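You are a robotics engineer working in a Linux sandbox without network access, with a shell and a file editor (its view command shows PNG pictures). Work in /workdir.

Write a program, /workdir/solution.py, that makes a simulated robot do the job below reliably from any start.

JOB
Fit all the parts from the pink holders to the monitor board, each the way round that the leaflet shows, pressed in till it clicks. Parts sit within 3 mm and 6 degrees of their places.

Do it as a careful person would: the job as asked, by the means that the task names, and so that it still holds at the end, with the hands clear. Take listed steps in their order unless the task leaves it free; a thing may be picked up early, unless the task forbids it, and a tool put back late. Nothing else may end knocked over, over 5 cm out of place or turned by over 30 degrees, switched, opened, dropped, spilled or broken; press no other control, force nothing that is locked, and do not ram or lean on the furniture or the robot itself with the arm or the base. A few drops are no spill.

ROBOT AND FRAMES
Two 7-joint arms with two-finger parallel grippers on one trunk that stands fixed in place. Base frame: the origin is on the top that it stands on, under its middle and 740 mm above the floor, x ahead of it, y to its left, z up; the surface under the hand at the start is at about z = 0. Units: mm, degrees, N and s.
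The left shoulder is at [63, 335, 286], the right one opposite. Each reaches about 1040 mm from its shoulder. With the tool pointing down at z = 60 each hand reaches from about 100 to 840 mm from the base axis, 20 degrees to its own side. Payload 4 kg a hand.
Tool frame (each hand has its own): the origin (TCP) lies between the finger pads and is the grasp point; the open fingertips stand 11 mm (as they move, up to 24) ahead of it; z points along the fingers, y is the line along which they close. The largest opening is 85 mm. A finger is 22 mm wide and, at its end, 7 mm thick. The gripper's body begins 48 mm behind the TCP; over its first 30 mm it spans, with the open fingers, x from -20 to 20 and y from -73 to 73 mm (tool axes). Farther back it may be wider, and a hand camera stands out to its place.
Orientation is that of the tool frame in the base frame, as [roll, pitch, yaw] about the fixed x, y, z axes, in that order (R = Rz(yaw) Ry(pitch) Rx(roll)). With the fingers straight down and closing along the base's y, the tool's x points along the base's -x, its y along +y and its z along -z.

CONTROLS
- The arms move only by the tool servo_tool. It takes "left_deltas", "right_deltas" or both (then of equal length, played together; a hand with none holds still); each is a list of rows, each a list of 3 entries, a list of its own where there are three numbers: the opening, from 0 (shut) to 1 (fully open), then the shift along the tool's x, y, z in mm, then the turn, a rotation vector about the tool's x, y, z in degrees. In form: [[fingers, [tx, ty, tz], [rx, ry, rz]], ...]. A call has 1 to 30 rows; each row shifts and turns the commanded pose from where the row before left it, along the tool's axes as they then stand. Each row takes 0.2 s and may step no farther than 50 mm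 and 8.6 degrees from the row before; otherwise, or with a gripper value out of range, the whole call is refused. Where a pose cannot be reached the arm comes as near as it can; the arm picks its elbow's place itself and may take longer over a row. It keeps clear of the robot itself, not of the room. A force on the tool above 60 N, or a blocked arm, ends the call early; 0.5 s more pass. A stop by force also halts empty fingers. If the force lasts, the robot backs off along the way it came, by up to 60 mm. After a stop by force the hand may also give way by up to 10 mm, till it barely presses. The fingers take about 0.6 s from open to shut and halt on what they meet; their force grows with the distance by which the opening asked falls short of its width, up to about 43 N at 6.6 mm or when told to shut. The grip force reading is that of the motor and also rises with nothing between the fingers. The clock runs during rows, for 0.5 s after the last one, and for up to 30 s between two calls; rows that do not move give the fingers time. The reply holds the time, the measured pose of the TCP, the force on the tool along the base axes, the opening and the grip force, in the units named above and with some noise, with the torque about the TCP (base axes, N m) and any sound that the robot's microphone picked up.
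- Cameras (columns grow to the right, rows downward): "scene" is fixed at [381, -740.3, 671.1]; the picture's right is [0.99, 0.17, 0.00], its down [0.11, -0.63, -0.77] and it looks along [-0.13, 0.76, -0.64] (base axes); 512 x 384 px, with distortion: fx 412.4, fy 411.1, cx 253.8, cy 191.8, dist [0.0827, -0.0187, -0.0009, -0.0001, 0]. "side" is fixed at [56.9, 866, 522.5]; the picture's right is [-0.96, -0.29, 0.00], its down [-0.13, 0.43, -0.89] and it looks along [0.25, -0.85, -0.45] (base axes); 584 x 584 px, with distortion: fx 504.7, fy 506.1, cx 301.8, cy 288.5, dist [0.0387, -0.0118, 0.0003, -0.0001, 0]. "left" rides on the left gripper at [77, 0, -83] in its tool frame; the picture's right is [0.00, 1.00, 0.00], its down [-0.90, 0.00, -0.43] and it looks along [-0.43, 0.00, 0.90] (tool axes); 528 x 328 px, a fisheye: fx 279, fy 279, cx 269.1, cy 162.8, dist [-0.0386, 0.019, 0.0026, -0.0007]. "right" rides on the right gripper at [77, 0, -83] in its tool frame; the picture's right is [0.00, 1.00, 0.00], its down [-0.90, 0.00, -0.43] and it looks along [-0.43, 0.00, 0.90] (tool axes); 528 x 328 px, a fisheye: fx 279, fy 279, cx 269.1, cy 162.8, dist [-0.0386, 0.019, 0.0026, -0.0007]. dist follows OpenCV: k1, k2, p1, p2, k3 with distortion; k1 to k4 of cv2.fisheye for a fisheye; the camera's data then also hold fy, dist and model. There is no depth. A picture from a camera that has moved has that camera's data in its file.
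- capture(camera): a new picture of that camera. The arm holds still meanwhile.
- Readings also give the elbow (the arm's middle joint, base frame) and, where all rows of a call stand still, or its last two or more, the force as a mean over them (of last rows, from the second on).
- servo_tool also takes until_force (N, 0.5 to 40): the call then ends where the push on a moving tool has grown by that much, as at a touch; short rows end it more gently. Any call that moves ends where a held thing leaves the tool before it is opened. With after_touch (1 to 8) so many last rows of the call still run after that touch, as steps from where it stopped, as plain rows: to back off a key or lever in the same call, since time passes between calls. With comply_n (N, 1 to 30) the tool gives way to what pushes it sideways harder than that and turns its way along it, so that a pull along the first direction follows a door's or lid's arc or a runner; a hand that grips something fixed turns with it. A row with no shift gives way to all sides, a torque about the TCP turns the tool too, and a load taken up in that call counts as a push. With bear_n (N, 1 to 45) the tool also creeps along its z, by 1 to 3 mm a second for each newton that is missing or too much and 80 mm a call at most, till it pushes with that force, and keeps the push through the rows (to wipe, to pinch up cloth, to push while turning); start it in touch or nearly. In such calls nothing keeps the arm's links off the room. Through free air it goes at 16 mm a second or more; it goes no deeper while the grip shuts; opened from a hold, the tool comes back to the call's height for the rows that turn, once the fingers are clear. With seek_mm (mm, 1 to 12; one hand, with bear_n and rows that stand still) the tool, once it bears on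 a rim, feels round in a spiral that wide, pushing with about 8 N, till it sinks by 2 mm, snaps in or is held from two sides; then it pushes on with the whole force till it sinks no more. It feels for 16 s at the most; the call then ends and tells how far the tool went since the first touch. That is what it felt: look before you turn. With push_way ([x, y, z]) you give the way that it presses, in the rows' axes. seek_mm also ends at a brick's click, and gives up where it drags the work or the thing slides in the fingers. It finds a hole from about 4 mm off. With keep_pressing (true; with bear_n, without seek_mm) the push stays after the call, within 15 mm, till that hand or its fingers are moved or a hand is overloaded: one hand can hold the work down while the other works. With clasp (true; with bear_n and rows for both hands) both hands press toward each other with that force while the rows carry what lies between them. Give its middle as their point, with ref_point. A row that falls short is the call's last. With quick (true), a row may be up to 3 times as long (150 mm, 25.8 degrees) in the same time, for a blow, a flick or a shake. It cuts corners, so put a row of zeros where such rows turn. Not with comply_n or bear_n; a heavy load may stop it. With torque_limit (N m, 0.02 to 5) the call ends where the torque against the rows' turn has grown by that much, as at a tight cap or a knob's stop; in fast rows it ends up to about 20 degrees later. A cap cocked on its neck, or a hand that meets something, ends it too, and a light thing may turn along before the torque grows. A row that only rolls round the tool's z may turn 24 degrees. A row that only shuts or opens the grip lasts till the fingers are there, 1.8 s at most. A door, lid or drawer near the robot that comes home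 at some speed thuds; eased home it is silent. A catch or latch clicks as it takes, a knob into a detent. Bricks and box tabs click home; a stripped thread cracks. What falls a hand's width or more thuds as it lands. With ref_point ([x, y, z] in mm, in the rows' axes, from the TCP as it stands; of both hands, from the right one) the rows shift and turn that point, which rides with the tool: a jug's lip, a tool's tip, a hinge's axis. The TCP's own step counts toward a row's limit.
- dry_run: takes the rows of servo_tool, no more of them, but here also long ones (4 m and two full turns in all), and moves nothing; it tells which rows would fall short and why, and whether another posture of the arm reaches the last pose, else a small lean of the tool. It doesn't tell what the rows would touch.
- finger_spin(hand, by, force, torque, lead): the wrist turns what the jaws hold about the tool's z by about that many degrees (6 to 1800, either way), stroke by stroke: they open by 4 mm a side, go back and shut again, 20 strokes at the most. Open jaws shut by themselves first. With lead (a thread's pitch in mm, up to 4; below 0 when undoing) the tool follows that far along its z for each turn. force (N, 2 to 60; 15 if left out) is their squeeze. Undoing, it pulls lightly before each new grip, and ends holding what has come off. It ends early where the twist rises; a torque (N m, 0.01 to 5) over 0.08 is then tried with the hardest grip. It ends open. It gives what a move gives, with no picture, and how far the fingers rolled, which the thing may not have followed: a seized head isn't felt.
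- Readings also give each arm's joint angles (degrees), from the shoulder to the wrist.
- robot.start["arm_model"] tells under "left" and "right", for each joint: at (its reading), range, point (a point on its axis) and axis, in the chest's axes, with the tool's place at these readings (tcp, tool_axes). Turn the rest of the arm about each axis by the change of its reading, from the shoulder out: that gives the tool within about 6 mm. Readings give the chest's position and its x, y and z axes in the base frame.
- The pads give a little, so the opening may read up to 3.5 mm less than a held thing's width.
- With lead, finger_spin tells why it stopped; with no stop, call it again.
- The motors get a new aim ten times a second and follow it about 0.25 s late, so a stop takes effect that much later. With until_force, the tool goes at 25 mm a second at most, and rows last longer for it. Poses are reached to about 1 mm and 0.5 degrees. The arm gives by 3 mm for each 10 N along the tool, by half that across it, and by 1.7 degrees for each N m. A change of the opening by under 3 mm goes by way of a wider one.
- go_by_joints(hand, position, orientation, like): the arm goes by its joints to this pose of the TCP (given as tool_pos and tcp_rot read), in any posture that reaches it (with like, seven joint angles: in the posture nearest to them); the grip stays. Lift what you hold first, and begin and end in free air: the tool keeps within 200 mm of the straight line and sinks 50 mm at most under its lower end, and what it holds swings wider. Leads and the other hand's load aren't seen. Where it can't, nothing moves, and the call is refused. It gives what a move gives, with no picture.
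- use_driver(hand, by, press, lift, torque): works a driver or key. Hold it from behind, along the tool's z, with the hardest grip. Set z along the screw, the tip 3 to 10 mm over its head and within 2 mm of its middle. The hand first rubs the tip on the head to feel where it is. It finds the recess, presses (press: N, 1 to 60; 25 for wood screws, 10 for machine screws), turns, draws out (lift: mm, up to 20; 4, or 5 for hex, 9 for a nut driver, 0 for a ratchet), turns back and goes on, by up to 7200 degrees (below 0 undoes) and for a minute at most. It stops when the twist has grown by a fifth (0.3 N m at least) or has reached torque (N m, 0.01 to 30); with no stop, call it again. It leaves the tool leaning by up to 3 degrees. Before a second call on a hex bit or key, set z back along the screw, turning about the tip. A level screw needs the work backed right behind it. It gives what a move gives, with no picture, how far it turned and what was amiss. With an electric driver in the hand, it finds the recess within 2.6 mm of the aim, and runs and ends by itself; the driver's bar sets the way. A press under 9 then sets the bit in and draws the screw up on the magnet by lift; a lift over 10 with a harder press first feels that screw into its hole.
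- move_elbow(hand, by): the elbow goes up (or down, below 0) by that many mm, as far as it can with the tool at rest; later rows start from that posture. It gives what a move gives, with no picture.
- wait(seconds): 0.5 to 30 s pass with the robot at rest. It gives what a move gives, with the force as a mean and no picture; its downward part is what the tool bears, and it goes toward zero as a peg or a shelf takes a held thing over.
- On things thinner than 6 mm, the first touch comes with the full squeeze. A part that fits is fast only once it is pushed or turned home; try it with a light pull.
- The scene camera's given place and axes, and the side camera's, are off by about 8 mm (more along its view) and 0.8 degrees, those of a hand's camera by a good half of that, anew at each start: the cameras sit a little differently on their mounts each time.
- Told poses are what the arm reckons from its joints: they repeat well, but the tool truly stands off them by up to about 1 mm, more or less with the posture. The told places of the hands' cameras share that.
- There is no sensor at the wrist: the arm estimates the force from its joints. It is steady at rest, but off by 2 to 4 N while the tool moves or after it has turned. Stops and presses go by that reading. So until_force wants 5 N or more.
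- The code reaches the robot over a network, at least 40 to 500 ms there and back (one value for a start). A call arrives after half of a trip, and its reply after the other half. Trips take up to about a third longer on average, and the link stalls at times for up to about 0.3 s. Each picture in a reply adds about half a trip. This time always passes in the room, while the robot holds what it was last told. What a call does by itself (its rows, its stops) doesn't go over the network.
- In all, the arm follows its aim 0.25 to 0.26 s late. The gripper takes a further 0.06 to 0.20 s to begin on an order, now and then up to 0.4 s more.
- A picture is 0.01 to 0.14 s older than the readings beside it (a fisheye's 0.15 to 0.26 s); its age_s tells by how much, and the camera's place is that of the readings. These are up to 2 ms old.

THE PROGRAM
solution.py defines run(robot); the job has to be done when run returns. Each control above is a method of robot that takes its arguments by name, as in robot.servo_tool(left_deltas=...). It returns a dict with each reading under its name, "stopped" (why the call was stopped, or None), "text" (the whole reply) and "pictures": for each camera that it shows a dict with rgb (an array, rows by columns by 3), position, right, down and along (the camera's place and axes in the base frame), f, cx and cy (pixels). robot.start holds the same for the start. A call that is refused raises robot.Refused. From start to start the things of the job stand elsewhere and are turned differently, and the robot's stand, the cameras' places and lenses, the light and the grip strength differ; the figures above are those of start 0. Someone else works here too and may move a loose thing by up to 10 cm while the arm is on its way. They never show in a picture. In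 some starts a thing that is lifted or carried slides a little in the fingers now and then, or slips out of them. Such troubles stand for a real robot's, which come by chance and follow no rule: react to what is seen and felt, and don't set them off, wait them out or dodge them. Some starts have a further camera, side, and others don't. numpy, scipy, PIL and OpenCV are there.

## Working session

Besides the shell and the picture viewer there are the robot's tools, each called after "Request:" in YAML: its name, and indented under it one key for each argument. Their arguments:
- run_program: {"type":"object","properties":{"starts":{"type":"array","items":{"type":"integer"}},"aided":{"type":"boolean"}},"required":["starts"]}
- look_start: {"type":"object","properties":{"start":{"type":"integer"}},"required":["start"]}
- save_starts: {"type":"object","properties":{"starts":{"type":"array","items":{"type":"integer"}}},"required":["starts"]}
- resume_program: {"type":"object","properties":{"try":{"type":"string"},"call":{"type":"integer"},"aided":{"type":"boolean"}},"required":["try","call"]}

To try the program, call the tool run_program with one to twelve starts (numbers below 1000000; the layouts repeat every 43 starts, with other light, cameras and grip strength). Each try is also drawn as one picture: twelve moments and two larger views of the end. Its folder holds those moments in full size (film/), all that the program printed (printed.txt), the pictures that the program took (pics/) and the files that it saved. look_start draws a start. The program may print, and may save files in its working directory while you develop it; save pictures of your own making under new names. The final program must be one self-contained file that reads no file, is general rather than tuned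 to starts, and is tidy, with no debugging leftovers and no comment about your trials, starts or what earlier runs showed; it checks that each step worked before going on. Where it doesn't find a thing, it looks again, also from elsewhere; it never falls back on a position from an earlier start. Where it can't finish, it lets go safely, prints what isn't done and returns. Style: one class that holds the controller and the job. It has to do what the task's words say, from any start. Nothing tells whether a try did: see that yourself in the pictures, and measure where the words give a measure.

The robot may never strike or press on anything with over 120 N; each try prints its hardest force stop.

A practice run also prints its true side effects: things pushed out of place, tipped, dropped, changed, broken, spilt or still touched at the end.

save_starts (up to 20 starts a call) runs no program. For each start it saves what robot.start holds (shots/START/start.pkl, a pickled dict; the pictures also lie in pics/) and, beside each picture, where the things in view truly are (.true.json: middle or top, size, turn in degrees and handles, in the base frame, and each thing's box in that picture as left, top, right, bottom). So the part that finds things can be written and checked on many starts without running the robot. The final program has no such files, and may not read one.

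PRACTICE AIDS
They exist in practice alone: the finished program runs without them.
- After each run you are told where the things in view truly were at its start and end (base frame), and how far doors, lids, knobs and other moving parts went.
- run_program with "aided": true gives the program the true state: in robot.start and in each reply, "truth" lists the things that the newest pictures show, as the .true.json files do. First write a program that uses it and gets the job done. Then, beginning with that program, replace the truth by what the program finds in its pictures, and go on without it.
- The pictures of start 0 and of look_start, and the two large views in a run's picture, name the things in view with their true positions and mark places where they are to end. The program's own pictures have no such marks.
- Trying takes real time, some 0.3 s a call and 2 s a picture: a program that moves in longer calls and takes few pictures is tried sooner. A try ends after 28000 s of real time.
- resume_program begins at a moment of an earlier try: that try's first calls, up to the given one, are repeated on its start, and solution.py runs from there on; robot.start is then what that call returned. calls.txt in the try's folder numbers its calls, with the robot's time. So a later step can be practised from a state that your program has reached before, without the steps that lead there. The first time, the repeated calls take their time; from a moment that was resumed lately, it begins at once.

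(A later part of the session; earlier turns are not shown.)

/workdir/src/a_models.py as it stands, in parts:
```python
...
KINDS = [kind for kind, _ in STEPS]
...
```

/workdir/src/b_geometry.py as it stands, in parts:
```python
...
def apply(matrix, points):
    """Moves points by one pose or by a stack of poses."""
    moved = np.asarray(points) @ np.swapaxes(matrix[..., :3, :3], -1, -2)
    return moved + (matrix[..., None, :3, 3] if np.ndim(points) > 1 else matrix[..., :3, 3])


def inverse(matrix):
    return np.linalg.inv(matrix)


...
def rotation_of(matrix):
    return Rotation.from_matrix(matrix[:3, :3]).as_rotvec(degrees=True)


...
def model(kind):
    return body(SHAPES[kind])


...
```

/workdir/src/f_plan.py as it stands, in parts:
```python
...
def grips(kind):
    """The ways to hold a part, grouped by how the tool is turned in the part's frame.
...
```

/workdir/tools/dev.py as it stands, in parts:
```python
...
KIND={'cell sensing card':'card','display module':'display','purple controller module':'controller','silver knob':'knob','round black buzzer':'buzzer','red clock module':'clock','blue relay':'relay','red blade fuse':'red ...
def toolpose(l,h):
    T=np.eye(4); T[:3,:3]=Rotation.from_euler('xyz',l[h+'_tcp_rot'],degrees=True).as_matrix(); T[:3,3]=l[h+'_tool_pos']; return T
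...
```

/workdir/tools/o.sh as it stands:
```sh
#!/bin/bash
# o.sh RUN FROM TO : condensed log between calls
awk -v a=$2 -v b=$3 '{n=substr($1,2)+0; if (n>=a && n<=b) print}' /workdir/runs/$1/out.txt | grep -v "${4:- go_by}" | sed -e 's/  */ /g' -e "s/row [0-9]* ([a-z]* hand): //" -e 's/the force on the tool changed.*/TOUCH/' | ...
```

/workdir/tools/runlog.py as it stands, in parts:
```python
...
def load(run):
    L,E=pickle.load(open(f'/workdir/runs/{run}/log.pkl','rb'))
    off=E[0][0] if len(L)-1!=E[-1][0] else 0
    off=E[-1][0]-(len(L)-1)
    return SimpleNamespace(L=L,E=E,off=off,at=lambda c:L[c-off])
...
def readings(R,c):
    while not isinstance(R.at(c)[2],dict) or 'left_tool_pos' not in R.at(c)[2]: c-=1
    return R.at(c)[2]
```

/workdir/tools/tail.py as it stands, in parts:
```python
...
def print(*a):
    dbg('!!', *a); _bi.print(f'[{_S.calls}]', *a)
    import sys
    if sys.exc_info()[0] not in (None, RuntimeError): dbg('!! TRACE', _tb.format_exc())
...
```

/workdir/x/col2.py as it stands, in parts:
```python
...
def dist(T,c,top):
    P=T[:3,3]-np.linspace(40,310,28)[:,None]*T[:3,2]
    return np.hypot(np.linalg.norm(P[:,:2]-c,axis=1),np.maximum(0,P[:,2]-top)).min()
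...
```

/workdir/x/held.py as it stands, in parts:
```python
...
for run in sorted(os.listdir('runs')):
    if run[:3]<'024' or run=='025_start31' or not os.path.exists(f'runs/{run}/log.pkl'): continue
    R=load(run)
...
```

View /workdir/view/m.png

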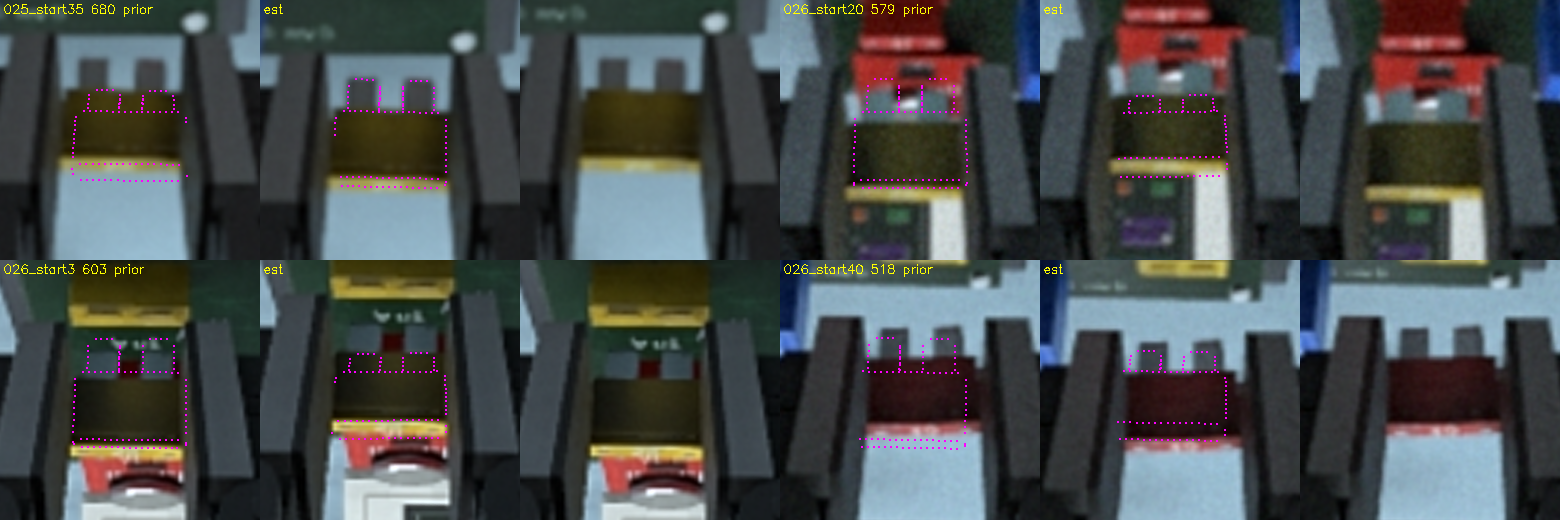

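```bash
cd /workdir; grep -n "===== review" runs/026_start8/out.txt; tools/o.sh 026_start8 880 975 | cut -c1-210 | grep -v "servo . t"
```

```text
850:[883] ===== review
892:[923] ===== review
932:[961] ===== review
[883] refit_board [353.9 52.6 -0.7] [-0.13, -0.12, -0.07] 0.1s
[883] track green plug q 0.82 e 0.71 [304.2 141.4 28.2] yaw -90.1 tilt 2 | err [ 0.2 0.4 -0.8] yaw 90.0 tilt 1 moved [-0.6 0.2 -0.6] [ 0.8 -1.6 0. ] 0.1s
[883] ===== review
[897] refit_board [353.6 52.9 0.4] [0.02, -0.09, -0.01] 0.3s
[897] track card q 0.70 e 0.56 [359.6 49. 35.8] yaw -89.7 tilt 1 | err [-0.4 -0. -0.2] yaw -90.0 tilt 0 moved [-0.4 -0. -0. ] [-0.3 -0.4 0.4] 0.2s
[897] track card q 0.72 e 0.58 [331.7 48.9 35.3] yaw -90.5 tilt 1 | err [-0.3 -0.1 -0.7] yaw -90.0 tilt 0 moved [-0.3 0.1 -0.6] [ 1. 0.4 -0.5] 0.2s
[897] track card q 0.81 e 0.61 [303.3 48.9 35.3] yaw -90.1 tilt 0 | err [-0.7 -0.1 -0.7] yaw -90.0 tilt 0 moved [-0.2 -0.3 -0.5] [-0.3 0.2 -0.1] 0.2s
[897] track display q 1.08 e 0.68 [397.4 112.7 28.1] yaw -89.9 tilt 1 | err [-0.6 -0.3 0.1] yaw -90.0 tilt 0 moved [ 0.2 -0.2 1.2] [-0.9 0.1 0.1] 0.4s
[897] track controller q 1.07 e 0.52 [349.4 125.1 27.8] yaw -90.0 tilt 3 | err [-0.6 0.1 0.8] yaw -90.0 tilt 0 moved [-0.2 -0.2 1.4] [-2.5 1.5 0. ] 0.2s
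[897] track clock q 1.25 e 0.69 [395.6 -37.1 26.8] yaw -90.4 tilt 0 | err [-0.4 -0.1 0.8] yaw -90.0 tilt 0 moved [1. 0.1 1.1] [-0.3 -0.3 -0.4] 0.2s
[897] track buzzer q 1.10 e 0.67 [397.8 7.2 28.1] yaw -90.0 tilt 1 | err [-0.2 0.2 -0.9] yaw -90.0 tilt 1 moved [-0.3 0.2 0.1] [ 0.7 0. -0. ] 0.2s
[897] track knob q 0.82 e 0.56 [397.7 46.9 33.4] yaw -90.0 tilt 0 | err [-0.3 -0.1 -0.6] yaw 1.0 tilt 0 moved [ 0. 0.1 -0.1] [-0.2 0.3 0. ] 0.1s
[897] track relay q 1.02 e 0.56 [353.5 -1. 33.4] yaw -89.7 tilt 1 | err [-0.5 -0. -0.6] yaw -90.0 tilt 1 moved [-0.1 -0. -0.5] [ 0.2 -0.7 0.3] 0.2s
[897] track relay q 1.12 e 0.68 [311.5 -0. 34. ] yaw -92.0 tilt 4 | err [-0.5 -0. -1. ] yaw -91.0 tilt 5 moved [-1.1 -0.1 0.1] [-0.3 -4.2 -2. ] 0.1s
[897] track red fuse q 0.52 e 0.45 [353.8 -39.7 27.5] yaw -89.9 tilt 1 | err [-0.2 0.3 -0.5] yaw -90.0 tilt 0 moved [-0.4 0.2 0.4] [-0.4 -0.6 0.1] 0.1s
[897] track yellow fuse q 0.63 e 0.60 [309.6 -41.5 26.8] yaw -89.4 tilt 8 | err [-2.4 -1.5 -1.2] yaw 90.0 tilt 1 moved [ 1.4 -2. -0.3] [-6.7 -3.3 0.4] 0.1s
[897] track orange plug q 0.85 e 0.68 [302.9 100.9 28.6] yaw -89.4 tilt 5 | err [-1.1 -0.1 -0.4] yaw -89.0 tilt 4 moved [-0. -0.7 -0.2] [-1.3 4.3 0.6] 0.1s
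[897] track green plug q 0.58 e 0.48 [302.9 141.7 29.4] yaw -90.8 tilt 2 | err [-1.1 0.7 0.4] yaw 90.0 tilt 1 moved [-0.8 -0.7 0.6] [-0.9 2.1 -0.7] 0.1s
[897] ===== 11 yellow fuse real 2155 s
[906] refit_board [353.7 53.4 -0.4] [0.28, -0.02, -0.04] 0.3s
[906] track yellow fuse q 0.57 e 0.46 [311.3 -40.3 27.5] yaw -90.7 tilt 2 | err [-0.7 -0.3 -0.5] yaw 90.0 tilt 1 moved [ 0.7 -0.3 0.4] [ 2.3 -0.2 -0.6] 0.1s
[909] servo r {'until_force': 7} t 2031.4 [311.6, -40.2, 73.4] F [-0.8, 0.0, 0.7] op 0.0 17.9 
[910] servo r {'until_force': 5} t 2035.6 [311.2, -39.5, 61.6] F [0.0, 0.2, 1.4] op 0.0 17.8 TOUCH
[911] servo r {'bear_n': 10, 'push_way': [0.0, 0.0, 1.0]} t 2037.9 [311.7, -39.4, 61.3] F [-0.5, -1.1, 10.2] op 0.0 15.3 [-0.63, -1.16, 9.51] 
[923] refit_board [353.7 53.4 -0.3] [-0.29, -0.09, -0.11] 0.3s
[923] track yellow fuse q 0.49 e 0.39 [311.7 -40.1 27.8] yaw -89.8 tilt 1 | err [-0.3 -0.1 -0.2] yaw 90.0 tilt 1 moved [0.6 0.2 0.7] [-0.6 0.8 0.3] 0.1s
[923] settle SETTLE True 26.4s
[923] ===== review
[935] refit_board [353.5 53. 0.2] [0.08, -0.08, -0.01] 0.4s
[935] track card q 0.70 e 0.57 [359.4 49.1 35.8] yaw -89.6 tilt 1 | err [-0.6 0.1 -0.2] yaw -90.0 tilt 0 moved [-0.4 -0.1 -0.1] [-0.4 -0.4 0.5] 0.2s
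[935] track card q 0.75 e 0.60 [331.7 49. 35.3] yaw -90.4 tilt 1 | err [-0.3 0. -0.7] yaw -90.0 tilt 0 moved [-0.3 0.1 -0.6] [ 1.3 0.7 -0.4] 0.2s
[935] track card q 0.80 e 0.60 [303.2 49. 35.3] yaw -90.2 tilt 1 | err [-0.8 0. -0.7] yaw -90.0 tilt 0 moved [-0.3 -0.4 -0.5] [-0.7 0.4 -0.1] 0.2s
[935] track display q 1.08 e 0.68 [397.3 112.8 28.2] yaw -89.9 tilt 1 | err [-0.7 -0.2 0.2] yaw -90.0 tilt 0 moved [ 0.2 -0.2 1.2] [-0.8 0.2 0.1] 0.4s
[935] track controller q 1.07 e 0.51 [349.4 125.2 27.7] yaw -89.5 tilt 3 | err [-0.6 0.2 0.7] yaw -90.0 tilt 0 moved [-0.2 -0.1 1.3] [-2.8 1. 0.5] 0.3s
[935] track clock q 1.27 e 0.72 [395.6 -37. 26.8] yaw -90.3 tilt 1 | err [-0.4 0. 0.8] yaw -90.0 tilt 0 moved [1. 0.1 1.1] [-0.5 -0.3 -0.3] 0.3s
[935] track buzzer q 1.12 e 0.68 [397.7 7.3 28. ] yaw -90.0 tilt 0 | err [-0.3 0.3 -1. ] yaw -90.0 tilt 1 moved [-0.3 0.2 0.1] [0.3 0.1 0. ] 0.2s
[935] track knob q 0.80 e 0.55 [397.7 46.9 33.4] yaw -90.0 tilt 1 | err [-0.3 -0.1 -0.6] yaw 1.0 tilt 0 moved [ 0.1 0.2 -0.2] [-0.5 -0.2 0. ] 0.2s
[935] track relay q 1.04 e 0.58 [353.5 -0.9 33.4] yaw -90.2 tilt 1 | err [-0.5 0.1 -0.6] yaw -90.0 tilt 1 moved [-0.1 -0. -0.5] [-0.3 -0.9 -0.2] 0.2s
[935] track relay q 1.15 e 0.68 [311.5 0.1 34.1] yaw -91.4 tilt 4 | err [-0.5 0.1 -0.9] yaw -91.0 tilt 5 moved [-1.1 0. 0.2] [-0.4 -4.1 -1.4] 0.2s
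[935] track red fuse q 0.60 e 0.53 [353.5 -40.1 26.9] yaw -90.8 tilt 2 | err [-0.5 -0.1 -1.1] yaw -90.0 tilt 0 moved [ 0.1 0. -0.2] [-1.3 -1. -0.8] 0.1s
[935] track yellow fuse q 0.59 e 0.56 [310.4 -40.8 27.4] yaw -91.0 tilt 7 | err [-1.6 -0.8 -0.6] yaw 90.0 tilt 1 moved [ 0.8 -1.1 0.3] [-6.4 -1.7 -1.1] 0.1s
[935] track orange plug q 0.78 e 0.62 [303.1 101. 28.6] yaw -89.8 tilt 4 | err [-0.9 -0. -0.4] yaw -89.0 tilt 4 moved [ 0.1 -0.5 -0.2] [-0.9 3.8 0.3] 0.2s
[935] track green plug q 0.60 e 0.50 [302.9 141.8 29.4] yaw -90.8 tilt 1 | err [-1.1 0.8 0.4] yaw 90.0 tilt 1 moved [-0.8 -0.6 0.5] [-0.5 1.3 -0.7] 0.2s
[935] ===== 11 yellow fuse real 2215 s
[944] refit_board [353.7 53.5 -0.1] [0.12, -0.22, -0.05] 0.3s
[944] track yellow fuse q 0.59 e 0.48 [311. -40.1 28. ] yaw -90.7 tilt 1 | err [-1. -0.1 -0. ] yaw 90.0 tilt 1 moved [ 0.6 -0.6 0.9] [ 0.7 0.2 -0.7] 0.1s
[947] servo r {'until_force': 7} t 2127.6 [311.7, -39.4, 72.5] F [0.2, -0.4, -0.9] op 0.0 21.0 
[948] servo r {'until_force': 5} t 2131.5 [311.9, -39.1, 61.3] F [-0.7, -0.3, 1.1] op 0.0 15.2 TOUCH
[949] servo r {'bear_n': 10, 'push_way': [-0.0, -0.01, 1.0]} t 2133.8 [312.3, -39.0, 61.0] F [0.0, -1.8, 9.6] op 0.0 15.4 [-0.43, -1.73, 9.16] 
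[961] refit_board [353.5 53.8 -0.8] [-0.02, -0.13, 0.02] 0.3s
[961] track yellow fuse q 0.66 e 0.54 [311.3 -39.7 27.2] yaw -90.9 tilt 2 | err [-0.7 0.3 -0.8] yaw 90.0 tilt 0 moved [ 0.5 -0.2 0.1] [ 1.4 -0.9 -0.9] 0.1s
[961] settle SETTLE True 27.1s
[961] ===== review
[973] refit_board [353.4 53. 0.2] [0.07, -0.03, -0.0] 0.4s
[973] track card q 0.67 e 0.54 [359.5 49.1 35.6] yaw -90.0 tilt 1 | err [-0.5 0.1 -0.4] yaw -90.0 tilt 0 moved [-0.4 0.1 -0.2] [-0.8 -0.5 -0. ] 0.2s
[973] track card q 0.72 e 0.58 [331.5 49.1 34.9] yaw -90.7 tilt 1 | err [-0.5 0.1 -1.1] yaw -90.0 tilt 0 moved [-0.4 0.1 -0.9] [ 1. 0.6 -0.7] 0.2s
[973] track card q 0.80 e 0.60 [303. 49.1 35.2] yaw -89.9 tilt 1 | err [-1. 0.1 -0.8] yaw -90.0 tilt 0 moved [-0.4 -0.4 -0.7] [-0.7 0.2 0.1] 0.2s
[973] track display q 1.07 e 0.68 [397.4 112.9 28. ] yaw -90.0 tilt 0 | err [-0.6 -0.1 0. ] yaw -90.0 tilt 0 moved [ 0.1 -0. 1.1] [-0.2 0.1 0. ] 0.4s
[973] track controller q 1.07 e 0.51 [349.2 125.6 27.3] yaw -90.1 tilt 3 | err [-0.8 0.6 0.3] yaw -90.0 tilt 0 moved [-0.6 -0.2 0.9] [-2.3 1.4 -0.1] 0.3s
[973] track clock q 1.26 e 0.69 [395.5 -36.9 26.7] yaw -90.3 tilt 0 | err [-0.5 0.1 0.7] yaw -90.0 tilt 0 moved [0.9 0.1 1. ] [-0.5 -0.1 -0.3] 0.3s
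[973] track buzzer q 1.11 e 0.68 [397.7 7.3 27.7] yaw -90.0 tilt 0 | err [-0.3 0.3 -1.3] yaw -90.0 tilt 1 moved [-0.2 0.3 -0.2] [ 0.2 -0.2 -0. ] 0.2s
[973] track knob q 0.78 e 0.53 [397.6 47. 33.4] yaw -90.0 tilt 0 | err [-0.4 -0. -0.6] yaw 1.0 tilt 0 moved [ 0. 0.2 -0.2] [-0.4 0.2 -0. ] 0.2s
[973] track relay q 1.03 e 0.58 [353.4 -0.9 33. ] yaw -89.7 tilt 1 | err [-0.6 0.1 -1. ] yaw -90.0 tilt 1 moved [-0.1 -0. -0.9] [-0.3 -1.1 0.3] 0.2s
[973] track relay q 1.12 e 0.67 [311.3 0.1 33.8] yaw -91.7 tilt 4 | err [-0.7 0.1 -1.2] yaw -91.0 tilt 5 moved [-1.1 -0.1 -0.1] [-0.3 -4.2 -1.7] 0.2s
[973] track red fuse q 0.64 e 0.57 [353.4 -39.9 27. ] yaw -91.6 tilt 1 | err [-0.6 0.1 -1. ] yaw -90.0 tilt 0 moved [-0.1 -0. -0.1] [-0.7 -1.2 -1.6] 0.1s
[973] track yellow fuse q 0.60 e 0.58 [310.2 -40.9 27.1] yaw -90.0 tilt 7 | err [-1.8 -0.9 -0.9] yaw 90.0 tilt 0 moved [ 0.9 -1.2 0. ] [-6.7 -0.4 0. ] 0.1s
[973] track orange plug q 0.78 e 0.62 [302.8 100.9 28.5] yaw -89.8 tilt 4 | err [-1.2 -0.1 -0.5] yaw -89.0 tilt 4 moved [ 0.1 -0.6 -0.3] [-1.5 3.3 0.3] 0.2s
[973] track green plug q 0.55 e 0.46 [303.3 141.6 29.3] yaw -90.8 tilt 2 | err [-0.7 0.6 0.3] yaw 90.0 tilt 1 moved [-0.6 -0.1 0.4] [ 1.6 0.8 -0.8] 0.2s
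[975] !! Not fitted: yellow fuse.
[975] real 2285 s {'go_by_joints': [239, 642.9], 'wait': [200, 156.1], 'capture': [200, 233.4], 'servo_tool': [330, 828.6]}
```

```bash
cd /workdir; cat > x/tilts.py <<'E'
from runlog import *
import os,collections,sys
st=collections.defaultdict(list)
for run in sorted(os.listdir('runs')):
    if run[:3]<sys.argv[1] or run=='025_start31' or not os.path.exists(f'runs/{run}/log.pkl'): continue
    R=load(run); aims=[(c,SimpleNamespace(**s)) for c,s in R.E if s['held'] is not None and c+2-R.off<len(R.L) and R.at(c+1)[0]=='wait' and R.at(c+2)[0]=='capture']
    for c,S in aims:
        k=S.held.kind; h=S.held.hand
        nxt=next((d for d in range(c+3,min(c+14,R.off+len(R.L))) if R.at(d)[0]=='capture'),None)
        if nxt is None: continue
        snap=[d for d in range(c+3,nxt) if isinstance(R.at(d)[2],dict) and 'snap' in R.at(d)[2].get('heard','')]
        if not snap: continue
        T=toolpose(readings(R,snap[0]),h); cen=apply(T@inverse(S.held.tool),model(k).centre)
        def tr(d):
            ts=[t for t in R.at(d)[2].get('truth',[]) if KIND.get(t['name'])==k and math.dist(t['centre'][:2],cen[:2])<12]
            return ts[0]['tilt'] if ts else -1
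        g=grips(k)[S.held.key[1]]
        st[k].append((tr(nxt),tr(c+2),run[1:].replace('start',''),c,g.lean,round(S.held.width),R.at(snap[0])[1].get('bear_n',0),'seek_mm' in R.at(snap[0])[1],any('seek_mm' in R.at(d)[1] for d in range(c+3,snap[0]+1))))
for k,v in st.items():
    print(k,len(v),'final',np.bincount([max(0,x[0]) for x in v]),'aim',np.bincount([max(0,x[1]) for x in v]))
    for x in sorted(v,reverse=True):
        if x[0]>=3: print('     ',*x)
E
tools/py x/tilts.py 024
```

```text
card 69 final [12 44  9  3  1] aim [14 34 20  1]
      4 2 26_4 210 0.0 8 14 False True
      3 2 25_12 90 0.0 8 14 False False
      3 1 25_12 158 0.0 8 14 False False
      3 0 25_35 124 -7.5 8 11 True True
display 23 final [ 6 11  4  1  1] aim [12 10  1]
      4 2 26_6 196 -7.5 80 18 False True
      3 1 26_4 245 0.0 36 11 True True
controller 22 final [4 9 6 2 1] aim [ 1 10  5  4  1  0  1]
      4 4 26_20 231 22.5 52 11 True True
      3 2 25_12 230 0.0 52 11 True True
      3 1 26_18 226 -15.0 52 11 True True
clock 21 final [7 4 6 3 1] aim [5 6 5 5]
      4 3 26_40 270 -7.5 38 11 True True
      3 3 26_20 268 7.5 34 14 False True
      3 3 26_2 268 15.0 34 11 True True
      3 2 25_14 260 0.0 34 11 True True
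buzzer 21 final [ 6 10  3  2] aim [0 1 8 7 4 1]
      3 4 26_20 345 0.0 22 9 False False
      3 4 26_2 315 0.0 22 14 False False
knob 20 final [20] aim [ 1 12  5  2]
relay 42 final [ 6 15 11  2  4  2  2] aim [ 4 17 17  2  0  0  1  1]
      6 6 25_35 473 -30.0 15 14 False True
      6 3 26_8 577 0.0 15 11 True True
      5 1 26_40 425 0.0 15 22 False True
      5 0 25_35 511 0.0 15 11 True True
      4 2 26_18 384 0.0 15 14 False True
      4 2 26_1 383 0.0 15 18 False True
      4 1 25_34 614 0.0 15 14 False True
      4 1 24_27 442 15.0 15 14 False True
      3 1 26_31 429 -15.0 15 11 True True
      3 1 25_25 432 -30.0 23 14 False True
red fuse 20 final [ 4 14  2] aim [2 3 8 5 0 2]
yellow fuse 19 final [6 8 5] aim [1 4 3 4 6 0 1]
orange plug 18 final [ 2 12  1  2  0  1] aim [5 8 5]
      5 1 26_8 835 -30.0 12 18 False False
      3 2 26_20 655 0.0 13 14 False True
      3 1 24_42 627 0.0 12 11 True True
green plug 19 final [ 5 10  3  1] aim [ 1 10  8]
      3 1 25_34 790 -7.5 12 11 True True
```

```bash
cd /workdir; for a in "025_start35 473" "026_start8 577" "026_start40 425" "025_start35 511" "026_start18 384" "026_start1 383" "026_start8 835"; do set -- $a; echo "== $a"; tools/o.sh $1 $(($2+2)) $(($2+11)) | cut -c1-200 | grep -v "refit_board" | head -12; done
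```

```text
== 025_start35 473
[475] track relay q 0.74 e 0.52 [306.2 -47. 46.5] yaw -90.0 tilt 0 | err [ 1.2 3. -0.5] yaw -90.0 tilt 6 moved [-0.4 -0. 0.4] [0.4 0.5 0.1] 0.2s
[476] servo l t 1031.1 [306.1, -59.6, 57.1] F [0.9, -0.6, -0.4] op 15.7 23.4 [0.77, -0.5, -1.17] 
[476] seated [305.8 -59. 47.5] off [ 0.3 -0.6 9.6] [ 0.2 -0.4 0.1]
[477] servo l {'until_force': 6} t 1033.0 [306.2, -59.1, 56.8] F [1.0, 0.4, 1.0] op 15.7 22.6 TOUCH
[478] servo l {'bear_n': 9, 'push_way': [0.41, -0.02, 0.91]} t 1035.2 [306.6, -59.6, 56.3] F [0.7, -0.4, 8.8] op 15.7 22.7 [0.28, 0.23, 8.21] 
[479] servo l {'bear_n': 11, 'push_way': [0.41, -0.02, 0.91], 'seek_mm': 3} t 1052.1 [306.6, -57.3, 51.5] F [-2.7, 3.2, 7.2] op 15.7 22.6 [-1.06, 0.82, 7.5] [-0.3, 2.7, -5.0] 
[480] servo l {'bear_n': 14, 'push_way': [0.4, -0.03, 0.91]} t 1054.3 [306.6, -57.6, 49.1] F [-4.7, 1.2, 13.5] op 15.7 22.8 [-4.14, 3.59, 12.48] HEARD snap 
[481] servo l {'bear_n': 11, 'push_way': [0.41, -0.03, 0.91]} t 1056.6 [306.6, -57.6, 49.0] F [-3.1, 1.3, 9.6] op 15.7 22.9 [-4.51, 2.3, 11.08] 
[481] press True off [0.8 1.4 1.5] 29.1s
[482] servo l t 1059.0 [306.6, -57.7, 49.1] F [-0.3, 0.5, 0.1] op 30.4 0.1 [-0.14, 0.24, 0.83] 
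[483] servo l t 1061.2 [308.0, -57.6, 89.2] F [-1.1, -0.2, -1.0] op 30.4 0.1 [-0.74, -0.46, -0.99] 
== 026_start8 577
[579] track relay q 0.95 e 0.57 [311.9 -0.8 44.5] yaw -90.2 tilt 2 | err [-1.1 -2.8 2.5] yaw -91.0 tilt 3 moved [-0.7 0. -1.2] [ 0.1 -1.4 -0.2] 0.1s
[580] servo l t 1285.1 [313.1, 2.8, 62.2] F [-1.3, 1.2, -0.8] op 15.6 25.1 [-1.1, 1.44, -0.41] 
[580] seated [312.2 2.5 52. ] off [ 0.9 0.3 10.2] [ 0.2 -0.1 -0.2]
[581] servo l {'until_force': 6} t 1286.4 [312.1, 1.9, 62.0] F [-1.7, -2.0, 0.2] op 15.6 25.1 TOUCH
[582] servo l {'bear_n': 9, 'push_way': [-0.04, 0.01, 1.0]} t 1288.7 [311.9, 1.7, 59.4] F [-3.7, 0.6, 9.7] op 15.6 24.7 [-3.6, 0.19, 7.53] 
[583] servo l {'bear_n': 11, 'push_way': [-0.04, 0.0, 1.0], 'seek_mm': 3} t 1305.6 [310.8, 3.8, 54.7] F [-2.4, 0.2, 3.1] op 15.6 24.6 [-2.13, -0.66, 9.65] [-1.1, 2.0, -4.5] HEARD snap it sank and bear
[584] servo l {'bear_n': 11, 'push_way': [-0.1, 0.04, 0.99]} t 1307.9 [310.8, 3.8, 54.7] F [-2.9, 1.7, 9.5] op 15.6 24.9 [-3.06, 1.82, 10.03] 
[584] press True off [-1.4 1.3 2.7] 51.8s
[585] servo l t 1310.2 [310.8, 3.8, 54.7] F [-1.1, 0.5, 2.8] op 30.4 0.1 [-1.33, 0.25, 2.86] 
[586] servo l t 1312.3 [309.0, 3.8, 88.7] F [-0.6, -0.1, 0.7] op 30.4 0.0 [-0.58, -0.13, 0.42] 
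[588] track relay q 1.14 e 0.60 [309.9 -0.4 34.9] yaw -88.6 tilt 3 | err [-1.1 -0.4 0.9] yaw -91.0 tilt 6 moved [ 0.8 -1.1 1. ] [-1.4 -2.1 1.5] 0.1s
[588] ===== 10 red fuse real 1518 s
== 026_start40 425
[427] track relay q 1.07 e 0.70 [262.5 -47.6 45.4] yaw -89.7 tilt 0 | err [-0.5 -0.6 -0.6] yaw -89.0 tilt 1 moved [-0.1 -0.1 -0.2] [ 0.1 -0.2 0.1] 0.2s
[428] servo r t 1000.7 [262.6, -49.4, 63.7] F [-2.0, 1.0, -2.2] op 15.7 37.8 [-1.34, 1.32, -1.97] 
[428] seated [262.3 -49.7 54. ] off [0.3 0.3 9.7] [0. 0. 0.1]
[429] servo r {'until_force': 6} t 1002.3 [262.2, -50.2, 61.7] F [3.1, -2.8, 0.6] op 15.7 37.9 TOUCH
[430] servo r {'bear_n': 9, 'push_way': [0.02, -0.01, 1.0]} t 1004.7 [262.3, -50.1, 59.5] F [3.4, -5.2, 7.4] op 15.7 37.5 [3.12, -5.35, 7.37] 
[431] servo r {'bear_n': 11, 'push_way': [0.02, -0.01, 1.0], 'seek_mm': 3} t 1012.1 [263.2, -53.0, 56.4] F [2.6, -0.9, 2.5] op 15.7 38.2 [3.19, -1.9, 8.89] [0.7, -3.0, -3.3] it sank and bears again, o
[432] servo r {'bear_n': 14, 'push_way': [0.09, -0.02, 1.0]} t 1014.5 [263.2, -53.2, 55.1] F [2.8, -2.7, 11.8] op 15.7 37.5 [1.95, -2.43, 11.95] 
[433] servo r {'bear_n': 18, 'push_way': [0.09, -0.02, 1.0]} t 1016.8 [263.1, -53.1, 54.3] F [3.6, -4.3, 16.4] op 15.7 37.7 [3.28, -4.62, 17.17] 
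[434] servo r {'bear_n': 22, 'push_way': [0.09, -0.02, 1.0]} t 1019.2 [263.1, -53.1, 54.2] F [1.8, -5.2, 21.7] op 15.7 37.3 [2.42, -5.31, 21.57] HEARD snap 
[434] press True off [ 0.8 -3.4 0.2] 35.6s
[435] servo r t 1021.8 [263.1, -53.0, 54.3] F [4.5, -0.8, 1.2] op 30.4 0.0 [3.83, -0.78, 1.17] 
[436] servo r t 1024.0 [263.9, -53.7, 84.6] F [1.7, -0.8, 1.2] op 30.4 0.0 [1.29, -1.01, 1.71] 
== 025_start35 511
[513] track relay q 1.01 e 0.68 [263.6 -49.3 45.8] yaw -90.0 tilt 1 | err [ 0.6 -0.3 0.8] yaw -90.0 tilt 0 moved [0.1 0.2 0.4] [-0.5 -0.3 -0.4] 0.2s
[514] servo r t 1123.9 [263.2, -48.1, 56.9] F [0.0, -0.5, 0.7] op 15.7 23.0 [0.23, -0.54, 0.87] 
[514] seated [262.7 -47.9 47.3] off [ 0.5 -0.2 9.6] [-0.1 0.4 -0.2]
[515] servo r {'until_force': 6} t 1125.9 [262.8, -49.0, 54.0] F [0.7, 0.1, 0.2] op 15.7 23.0 TOUCH
[516] servo r {'bear_n': 9, 'push_way': [0.02, 0.01, 1.0]} t 1128.1 [263.0, -49.2, 52.5] F [-0.3, -3.0, 9.7] op 15.7 22.6 [-0.09, -2.57, 8.08] 
[517] servo r {'bear_n': 11, 'push_way': [0.02, 0.01, 1.0], 'seek_mm': 3} t 1137.1 [262.5, -50.4, 48.7] F [0.3, 0.5, -0.3] op 15.7 22.4 [-0.44, -0.24, 7.56] [-0.1, -1.5, -3.9] HEARD snap it sank and b
[518] servo r {'bear_n': 11, 'push_way': [0.08, 0.02, 1.0]} t 1139.3 [262.5, -50.4, 48.5] F [-1.2, -1.2, 9.5] op 15.7 22.4 [-1.26, -1.21, 10.25] 
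[518] press True off [-0.2 -2.5 1.2] 20.2s
[519] servo r t 1141.8 [262.5, -50.4, 48.5] F [-0.2, 0.6, -1.1] op 30.4 0.1 [-0.05, 0.62, -0.97] 
[520] servo r t 1144.0 [262.5, -50.7, 87.5] F [0.6, 0.1, -1.8] op 30.4 0.2 [0.33, 0.06, -1.75] 
[522] track relay q 0.93 e 0.46 [264.7 -47.8 30.7] yaw -95.5 tilt 7 | err [ 1.7 2.2 -3.3] yaw -90.0 tilt 5 moved [-0.7 1.3 -3.2] [ 6.3 2.2 -5.8] 0.1s
[522] ===== 9 relay real 1156 s
== 026_start18 384
[386] track relay q 0.97 e 0.64 [356.2 2.3 48.4] yaw -90.0 tilt 0 | err [ 0.2 -0.7 0.4] yaw -90.0 tilt 2 moved [ 0.3 -0.1 0.1] [ 0.1 0.5 -0.1] 0.2s
[387] servo r t 813.8 [355.3, 1.4, 57.8] F [3.1, 0.1, 1.2] op 15.7 32.9 [3.07, 0.21, 0.83] 
[387] seated [355.4 1.3 48.4] off [-0.1 0.1 9.4] [ 0.3 -0. -0.2]
[388] servo r {'until_force': 6} t 815.7 [355.8, 2.2, 55.8] F [0.4, 1.0, 0.3] op 15.7 32.6 TOUCH
[389] servo r {'bear_n': 9, 'push_way': [0.03, 0.0, 1.0]} t 817.9 [356.1, 2.1, 55.6] F [0.2, 1.2, 9.5] op 15.7 32.3 [-0.37, 0.97, 8.39] 
[390] servo r {'bear_n': 11, 'push_way': [0.03, 0.01, 1.0], 'seek_mm': 3} t 830.5 [355.1, -1.5, 49.3] F [-1.3, 0.8, -0.8] op 15.7 32.9 [-0.99, 0.97, 6.06] [-1.0, -3.6, -6.1] it sank and bears again, o
[391] servo r {'bear_n': 14, 'push_way': [0.08, 0.01, 1.0]} t 832.7 [355.2, -1.3, 48.2] F [-4.9, -2.4, 14.0] op 15.7 33.0 [-4.62, -2.22, 12.79] HEARD snap 
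[391] press True off [-0.2 -2.6 -0.2] 22.4s
[392] servo r t 834.9 [355.2, -1.3, 48.2] F [-1.3, 0.7, -1.7] op 30.4 0.1 [-1.45, 0.69, -1.49] 
[393] servo r t 837.0 [354.8, -2.0, 84.9] F [-2.4, 1.4, -2.1] op 30.4 0.0 [-2.31, 1.27, -1.87] 
[395] track relay q 0.99 e 0.48 [355.7 0. 34.5] yaw -90.1 tilt 5 | err [0.7 0. 0.5] yaw -90.0 tilt 4 moved [ 1.3 -0. 0.6] [-0.6 4.8 -0.3] 0.1s
[395] ===== 9 relay real 967 s
== 026_start1 383
[385] track relay q 0.99 e 0.63 [305.4 1.6 46.5] yaw -89.9 tilt 0 | err [ 0.4 0.6 -0.5] yaw -90.0 tilt 2 moved [-0.4 0.1 0.2] [0.3 0.1 0.1] 0.4s
[386] servo r t 772.4 [304.6, 1.5, 59.0] F [0.1, 0.0, -3.6] op 15.7 24.9 [0.06, -0.05, -3.37] 
[386] seated [304.8 1.3 48.7] off [-0.2 0.2 10.3] [-0.1 -0.1 -0.2]
[387] servo r {'until_force': 6} t 774.4 [304.6, 0.6, 54.3] F [0.7, -2.1, 2.1] op 15.7 24.8 TOUCH
[388] servo r {'bear_n': 9, 'push_way': [0.03, -0.0, 1.0]} t 776.6 [304.8, 0.5, 53.2] F [-0.1, -3.0, 8.7] op 15.7 25.4 [-0.11, -3.08, 8.11] 
[389] servo r {'bear_n': 11, 'push_way': [0.03, -0.0, 1.0], 'seek_mm': 3} t 787.8 [304.9, -0.5, 51.4] F [-1.1, -0.3, 3.7] op 15.7 24.7 [0.18, -1.85, 9.95] [0.1, -1.0, -2.1] it sank and bears again, or
[390] servo r {'bear_n': 14, 'push_way': [0.06, -0.0, 1.0]} t 789.9 [304.9, -0.4, 51.2] F [-2.2, -2.6, 12.4] op 15.7 24.8 [-2.36, -2.5, 12.85] 
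[391] servo r {'bear_n': 18, 'push_way': [0.06, -0.0, 1.0]} t 792.1 [305.0, -0.3, 48.3] F [-2.1, -4.9, 19.2] op 15.7 24.7 [-2.15, -4.31, 16.59] HEARD snap 
[391] press True off [ 0.2 -1.6 -0.4] 30.6s
[392] servo r t 794.5 [305.1, -0.3, 48.3] F [0.2, -1.4, 3.2] op 30.4 0.0 [0.16, -1.25, 3.2] 
[393] servo r t 796.7 [305.0, -0.5, 84.6] F [0.6, 1.3, 2.1] op 30.4 0.0 [0.67, 1.19, 2.22] 
== 026_start8 835
[837] track orange plug q 0.63 e 0.48 [303.3 101.4 40.2] yaw 89.1 tilt 0 | err [-0.7 1.4 -0.8] yaw -90.0 tilt 1 moved [-0.1 0. -0.2] [ 0.1 -0.3 -0.2] 0.1s
[838] servo l t 1865.3 [304.1, 80.8, 62.3] F [-0.5, -0.6, -1.7] op 12.4 23.9 [-0.28, -0.54, -1.14] 
[838] seated [303.7 81. 53.5] off [ 0.4 -0.2 8.8] [ 0.3 0.1 -0.1]
[839] servo l {'until_force': 6} t 1867.6 [303.7, 81.6, 58.6] F [0.9, 1.5, 2.0] op 12.4 23.8 TOUCH
[840] servo l {'bear_n': 9, 'push_way': [0.49, 0.02, 0.87]} t 1869.9 [303.6, 81.4, 57.9] F [1.0, 2.0, 9.0] op 12.4 23.6 [0.9, 1.87, 8.54] 
[841] servo l {'bear_n': 14, 'push_way': [0.5, 0.02, 0.87]} t 1872.2 [303.8, 81.1, 56.1] F [1.0, 1.4, 13.4] op 12.4 23.1 [1.24, 1.53, 12.43] 
[842] servo l {'bear_n': 18, 'push_way': [0.5, 0.02, 0.87]} t 1874.5 [303.9, 80.5, 51.4] F [0.2, 3.5, 16.7] op 12.4 23.2 [0.48, 2.05, 14.24] HEARD snap 
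[842] press True off [ 0.2 -0.5 -2.1] 20.6s
[843] servo l t 1876.8 [303.8, 80.5, 51.5] F [2.3, 1.0, -0.5] op 27.5 0.0 [2.31, 1.13, -0.36] 
[844] servo l t 1879.0 [302.7, 80.7, 86.5] F [2.0, -0.3, -0.4] op 27.5 0.0 [1.7, -0.31, -0.32] 
[846] track orange plug q 0.83 e 0.48 [302.9 100.2 28.3] yaw -91.5 tilt 3 | err [-1.1 0.2 -0.7] yaw -89.0 tilt 5 moved [ 0.6 -0.2 -0.5] [-1. 2.4 -1.3] 0.0s
[846] ===== 13 green plug real 2035 s
```

```bash
cd /workdir; cat > x/tilts2.py <<'E'
from runlog import *
import os,collections,sys
rows=[]
for run in sorted(os.listdir('runs')):
    if run[:3]<sys.argv[1] or run=='025_start31' or not os.path.exists(f'runs/{run}/log.pkl'): continue
    R=load(run); aims=[(c,SimpleNamespace(**s)) for c,s in R.E if s['held'] is not None and c+2-R.off<len(R.L) and R.at(c+1)[0]=='wait' and R.at(c+2)[0]=='capture']
    for c,S in aims:
        k=S.held.kind; h=S.held.hand
        nxt=next((d for d in range(c+3,min(c+14,R.off+len(R.L))) if R.at(d)[0]=='capture'),None)
        if nxt is None: continue
        seeks=[d for d in range(c+3,nxt) if 'seek_mm' in R.at(d)[1]]
        if not any('bear_n' in R.at(d)[1] for d in range(c+3,nxt)): continue
        snap=[d for d in range(c+3,nxt) if isinstance(R.at(d)[2],dict) and 'snap' in R.at(d)[2].get('heard','')]
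        T0=toolpose(readings(R,c+3),h); T=toolpose(readings(R,snap[0] if snap else nxt),h); P0=T0@inverse(S.held.tool); P=T@inverse(S.held.tool); cen=apply(P,model(k).centre)
        ts=[t for t in R.at(nxt)[2].get('truth',[]) if KIND.get(t['name'])==k and math.dist(t['centre'][:2],cen[:2])<12]
        d9=next(d for d in range(c+3,nxt) if 'bear_n' in R.at(d)[1])
        rows.append((k,bool(seeks),bool(snap),ts[0]['tilt'] if ts else -1,rotation_of(T@inverse(T0))@S.board[:3,:3],(P[:3,3]-P0[:3,3])@S.board[:3,:3],T0[2,3]-toolpose(readings(R,d9),h)[2,3]-2.5,run[1:].replace('start',''),c,round(S.held.width)))
for k in dict.fromkeys(KINDS):
    v=[r for r in rows if r[0]==k]; s=[r for r in v if r[1]]
    print(k,len(v),'seek',len(s),'no click',sum(not r[2] for r in v),'mean tip shift (all clicked)',np.mean([r[5][:2] for r in v if r[2]],0),np.std([r[5][:2] for r in v if r[2]],0))
    if k in('relay','clock','controller'):
      for r in s: print('    ',r[2],'tilt',r[3],'rot',r[4].round(1),'tip',r[5].round(1),'sunk9 %.1f'%r[6],*r[7:])
E
tools/py x/tilts2.py 024
```

```text
card 73 seek 15 no click 4 mean tip shift (all clicked) [-0.5   0.27] [0.78 0.76]
display 23 seek 20 no click 0 mean tip shift (all clicked) [-0.11 -0.04] [0.91 0.63]
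controller 22 seek 15 no click 0 mean tip shift (all clicked) [0.25 0.07] [0.54 0.93]
     True tilt 1 rot [2.1 0.9 0.4] tip [ 1.2 -1.4 -9.2] sunk9 0.5 24_27 227 52
     True tilt 1 rot [ 0.3 -0.4  0.6] tip [-0.8 -0.6 -9.3] sunk9 1.8 24_42 249 52
     True tilt 3 rot [-0.1  1.   0.3] tip [  0.3  -2.9 -10.6] sunk9 1.8 25_12 230 52
     True tilt 0 rot [0.1 0.6 0.2] tip [-0.1  0.4 -7.7] sunk9 1.4 25_34 230 28
     True tilt 2 rot [ 0.3  1.2 -0.7] tip [ 0.5  0.4 -7.8] sunk9 0.3 25_35 231 52
     True tilt 1 rot [ 0.6  0.2 -0.2] tip [ 0.  -0.1 -9.2] sunk9 2.7 26_1 228 52
     True tilt 3 rot [ 0.8  0.4 -0. ] tip [ 0.4  1.  -8.3] sunk9 1.8 26_18 226 52
     True tilt 1 rot [-0.5  0.1  0.3] tip [ 1.3  0.1 -7.2] sunk9 2.1 26_2 232 28
     True tilt 4 rot [ 0.9  0.1 -0.4] tip [ 1.  -0.2 -8.5] sunk9 1.4 26_20 231 52
     True tilt 1 rot [ 0.1 -0.6  1.2] tip [-0.3  0.2 -8.1] sunk9 2.7 26_23 229 28
     True tilt 0 rot [-0.2 -0.3 -0.1] tip [ 0.3  0.9 -8.4] sunk9 2.0 26_31 233 52
     True tilt 2 rot [0.1 0.6 0.4] tip [ 0.5  0.7 -9.4] sunk9 2.0 26_4 280 52
     True tilt 1 rot [ 0.4 -0.2 -0.2] tip [ 0.4  0.9 -7.9] sunk9 2.8 26_6 233 52
     True tilt 0 rot [ 0.2 -0.8 -0.5] tip [ 0.6  0.7 -9. ] sunk9 1.0 26_7 315 52
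     True tilt 0 rot [ 0.1 -1.1 -0.8] tip [-0.   0.4 -8.8] sunk9 0.9 26_8 381 52
clock 21 seek 10 no click 0 mean tip shift (all clicked) [ 0.93 -0.11] [0.48 0.56]
     True tilt 3 rot [0.6 0.2 0.2] tip [ 1.6 -0.5 -9.3] sunk9 -0.1 25_14 260 34
     True tilt 2 rot [ 0.4 -0.2  0. ] tip [ 1.5  0.1 -8.4] sunk9 2.3 25_35 269 34
     True tilt 2 rot [ 0.8  0.3 -0.4] tip [ 1.5  0.2 -7.8] sunk9 0.1 26_1 265 34
     True tilt 3 rot [-0.1  0.3 -0. ] tip [ 1.4 -0.7 -7.7] sunk9 0.4 26_2 268 34
     True tilt 3 rot [0.7 0.7 0.5] tip [ 0.8  0.5 -7.8] sunk9 0.1 26_20 268 34
     True tilt 1 rot [ 0.4 -0.3  0.8] tip [ 1.  -0.4 -7.5] sunk9 1.0 26_3 321 34
     True tilt 2 rot [ 0.1  0.5 -0.4] tip [ 1.   1.  -8.2] sunk9 -0.9 26_31 272 34
     True tilt 0 rot [ 0.7 -0.2  0.1] tip [ 0.7 -0.6 -9.7] sunk9 2.8 26_4 317 34
     True tilt 4 rot [ 1.5 -1.1  0.4] tip [ 0.5 -1.6 -8. ] sunk9 0.4 26_40 270 38
     True tilt 0 rot [0.4 0.1 0.3] tip [ 1.1  0.1 -9.4] sunk9 1.0 26_6 272 34
buzzer 24 seek 11 no click 3 mean tip shift (all clicked) [0.09 0.31] [0.69 0.43]
knob 12 seek 0 no click 1 mean tip shift (all clicked) [0.38 0.3 ] [0.33 0.67]
relay 43 seek 21 no click 1 mean tip shift (all clicked) [ 0.58 -0.23] [0.89 1.08]
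     True tilt 4 rot [-1.1 -0.9 -0.4] tip [-2.3 -0.6 -8. ] sunk9 -2.0 24_27 442 15
     True tilt 2 rot [ 1.2 -0.  -0.2] tip [ 1.  -1.4 -9.6] sunk9 2.3 25_12 418 15
     True tilt 3 rot [ 3.6 -1.5 -0.2] tip [ 0.8 -2.6 -8.4] sunk9 1.9 25_25 432 23
     True tilt 4 rot [0.2 3.  0.4] tip [ 0.3  0.4 -9.8] sunk9 2.7 25_34 614 15
     False tilt 6 rot [ 0.6 -0.1 -0.5] tip [ 9.8 -3.5 -1.8] sunk9 -1.0 25_35 457 15
     True tilt 6 rot [-0.9 -0.3  0. ] tip [-1.8 -0.  -8.1] sunk9 -1.7 25_35 473 15
     True tilt 5 rot [ 0.6  3.6 -0.1] tip [ 0.4 -0.4 -8.2] sunk9 1.9 25_35 511 15
     True tilt 0 rot [ 0.1 -2.4 -0.2] tip [ 0.5 -1.9 -9.4] sunk9 1.8 25_38 440 15
     True tilt 4 rot [-0.2  1.9  0.7] tip [  0.8   0.3 -10.7] sunk9 3.3 26_1 383 15
     True tilt 1 rot [ 1.8 -0.2  0.3] tip [ 2.2 -0.4 -8.6] sunk9 -1.8 26_1 420 15
     True tilt 4 rot [0.6 2.5 0.2] tip [ 1.4  0.2 -9.6] sunk9 -0.3 26_18 384 15
     True tilt 2 rot [1.5 0.2 0.5] tip [ 0.2  0.3 -9.4] sunk9 2.2 26_18 422 15
     True tilt 1 rot [ 0.5 -1.  -0.6] tip [ 0.3  0.6 -9.3] sunk9 1.7 26_2 384 15
     True tilt 2 rot [-0.1  0.  -1.6] tip [ 1.2  0.6 -8.2] sunk9 1.9 26_2 420 15
     True tilt 2 rot [-0.5  0.  -0.3] tip [ 1.9 -0.9 -8.8] sunk9 -1.3 26_20 447 15
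     True tilt 1 rot [ 1.  -1.   0.7] tip [ 2.7  0.3 -9.7] sunk9 2.9 26_3 440 15
     True tilt 3 rot [-0.9  2.9  0.4] tip [ 1.9  1.5 -8.9] sunk9 2.5 26_31 429 15
     True tilt 5 rot [-0.7  4.1 -0.2] tip [ 1.1  0.  -9.4] sunk9 1.7 26_40 425 15
     True tilt 0 rot [-2.   0.9  2. ] tip [-0.6 -0.  -8.7] sunk9 1.2 26_6 388 23
     True tilt 0 rot [ 0.2 -1.5 -0.1] tip [ -0.3  -5.1 -12.3] sunk9 2.5 26_7 500 15
     True tilt 6 rot [ 1.5 -3.9  0.5] tip [ 1.3 -1.4 -7.1] sunk9 0.3 26_8 577 15
red fuse 21 seek 7 no click 1 mean tip shift (all clicked) [ 0.12 -0.03] [0.43 0.64]
yellow fuse 26 seek 10 no click 7 mean tip shift (all clicked) [0.15 0.23] [0.77 1.3 ]
orange plug 19 seek 6 no click 1 mean tip shift (all clicked) [-0.12 -0.06] [0.64 0.74]
green plug 19 seek 15 no click 0 mean tip shift (all clicked) [-0.63 -0.23] [0.96 1.02]
```

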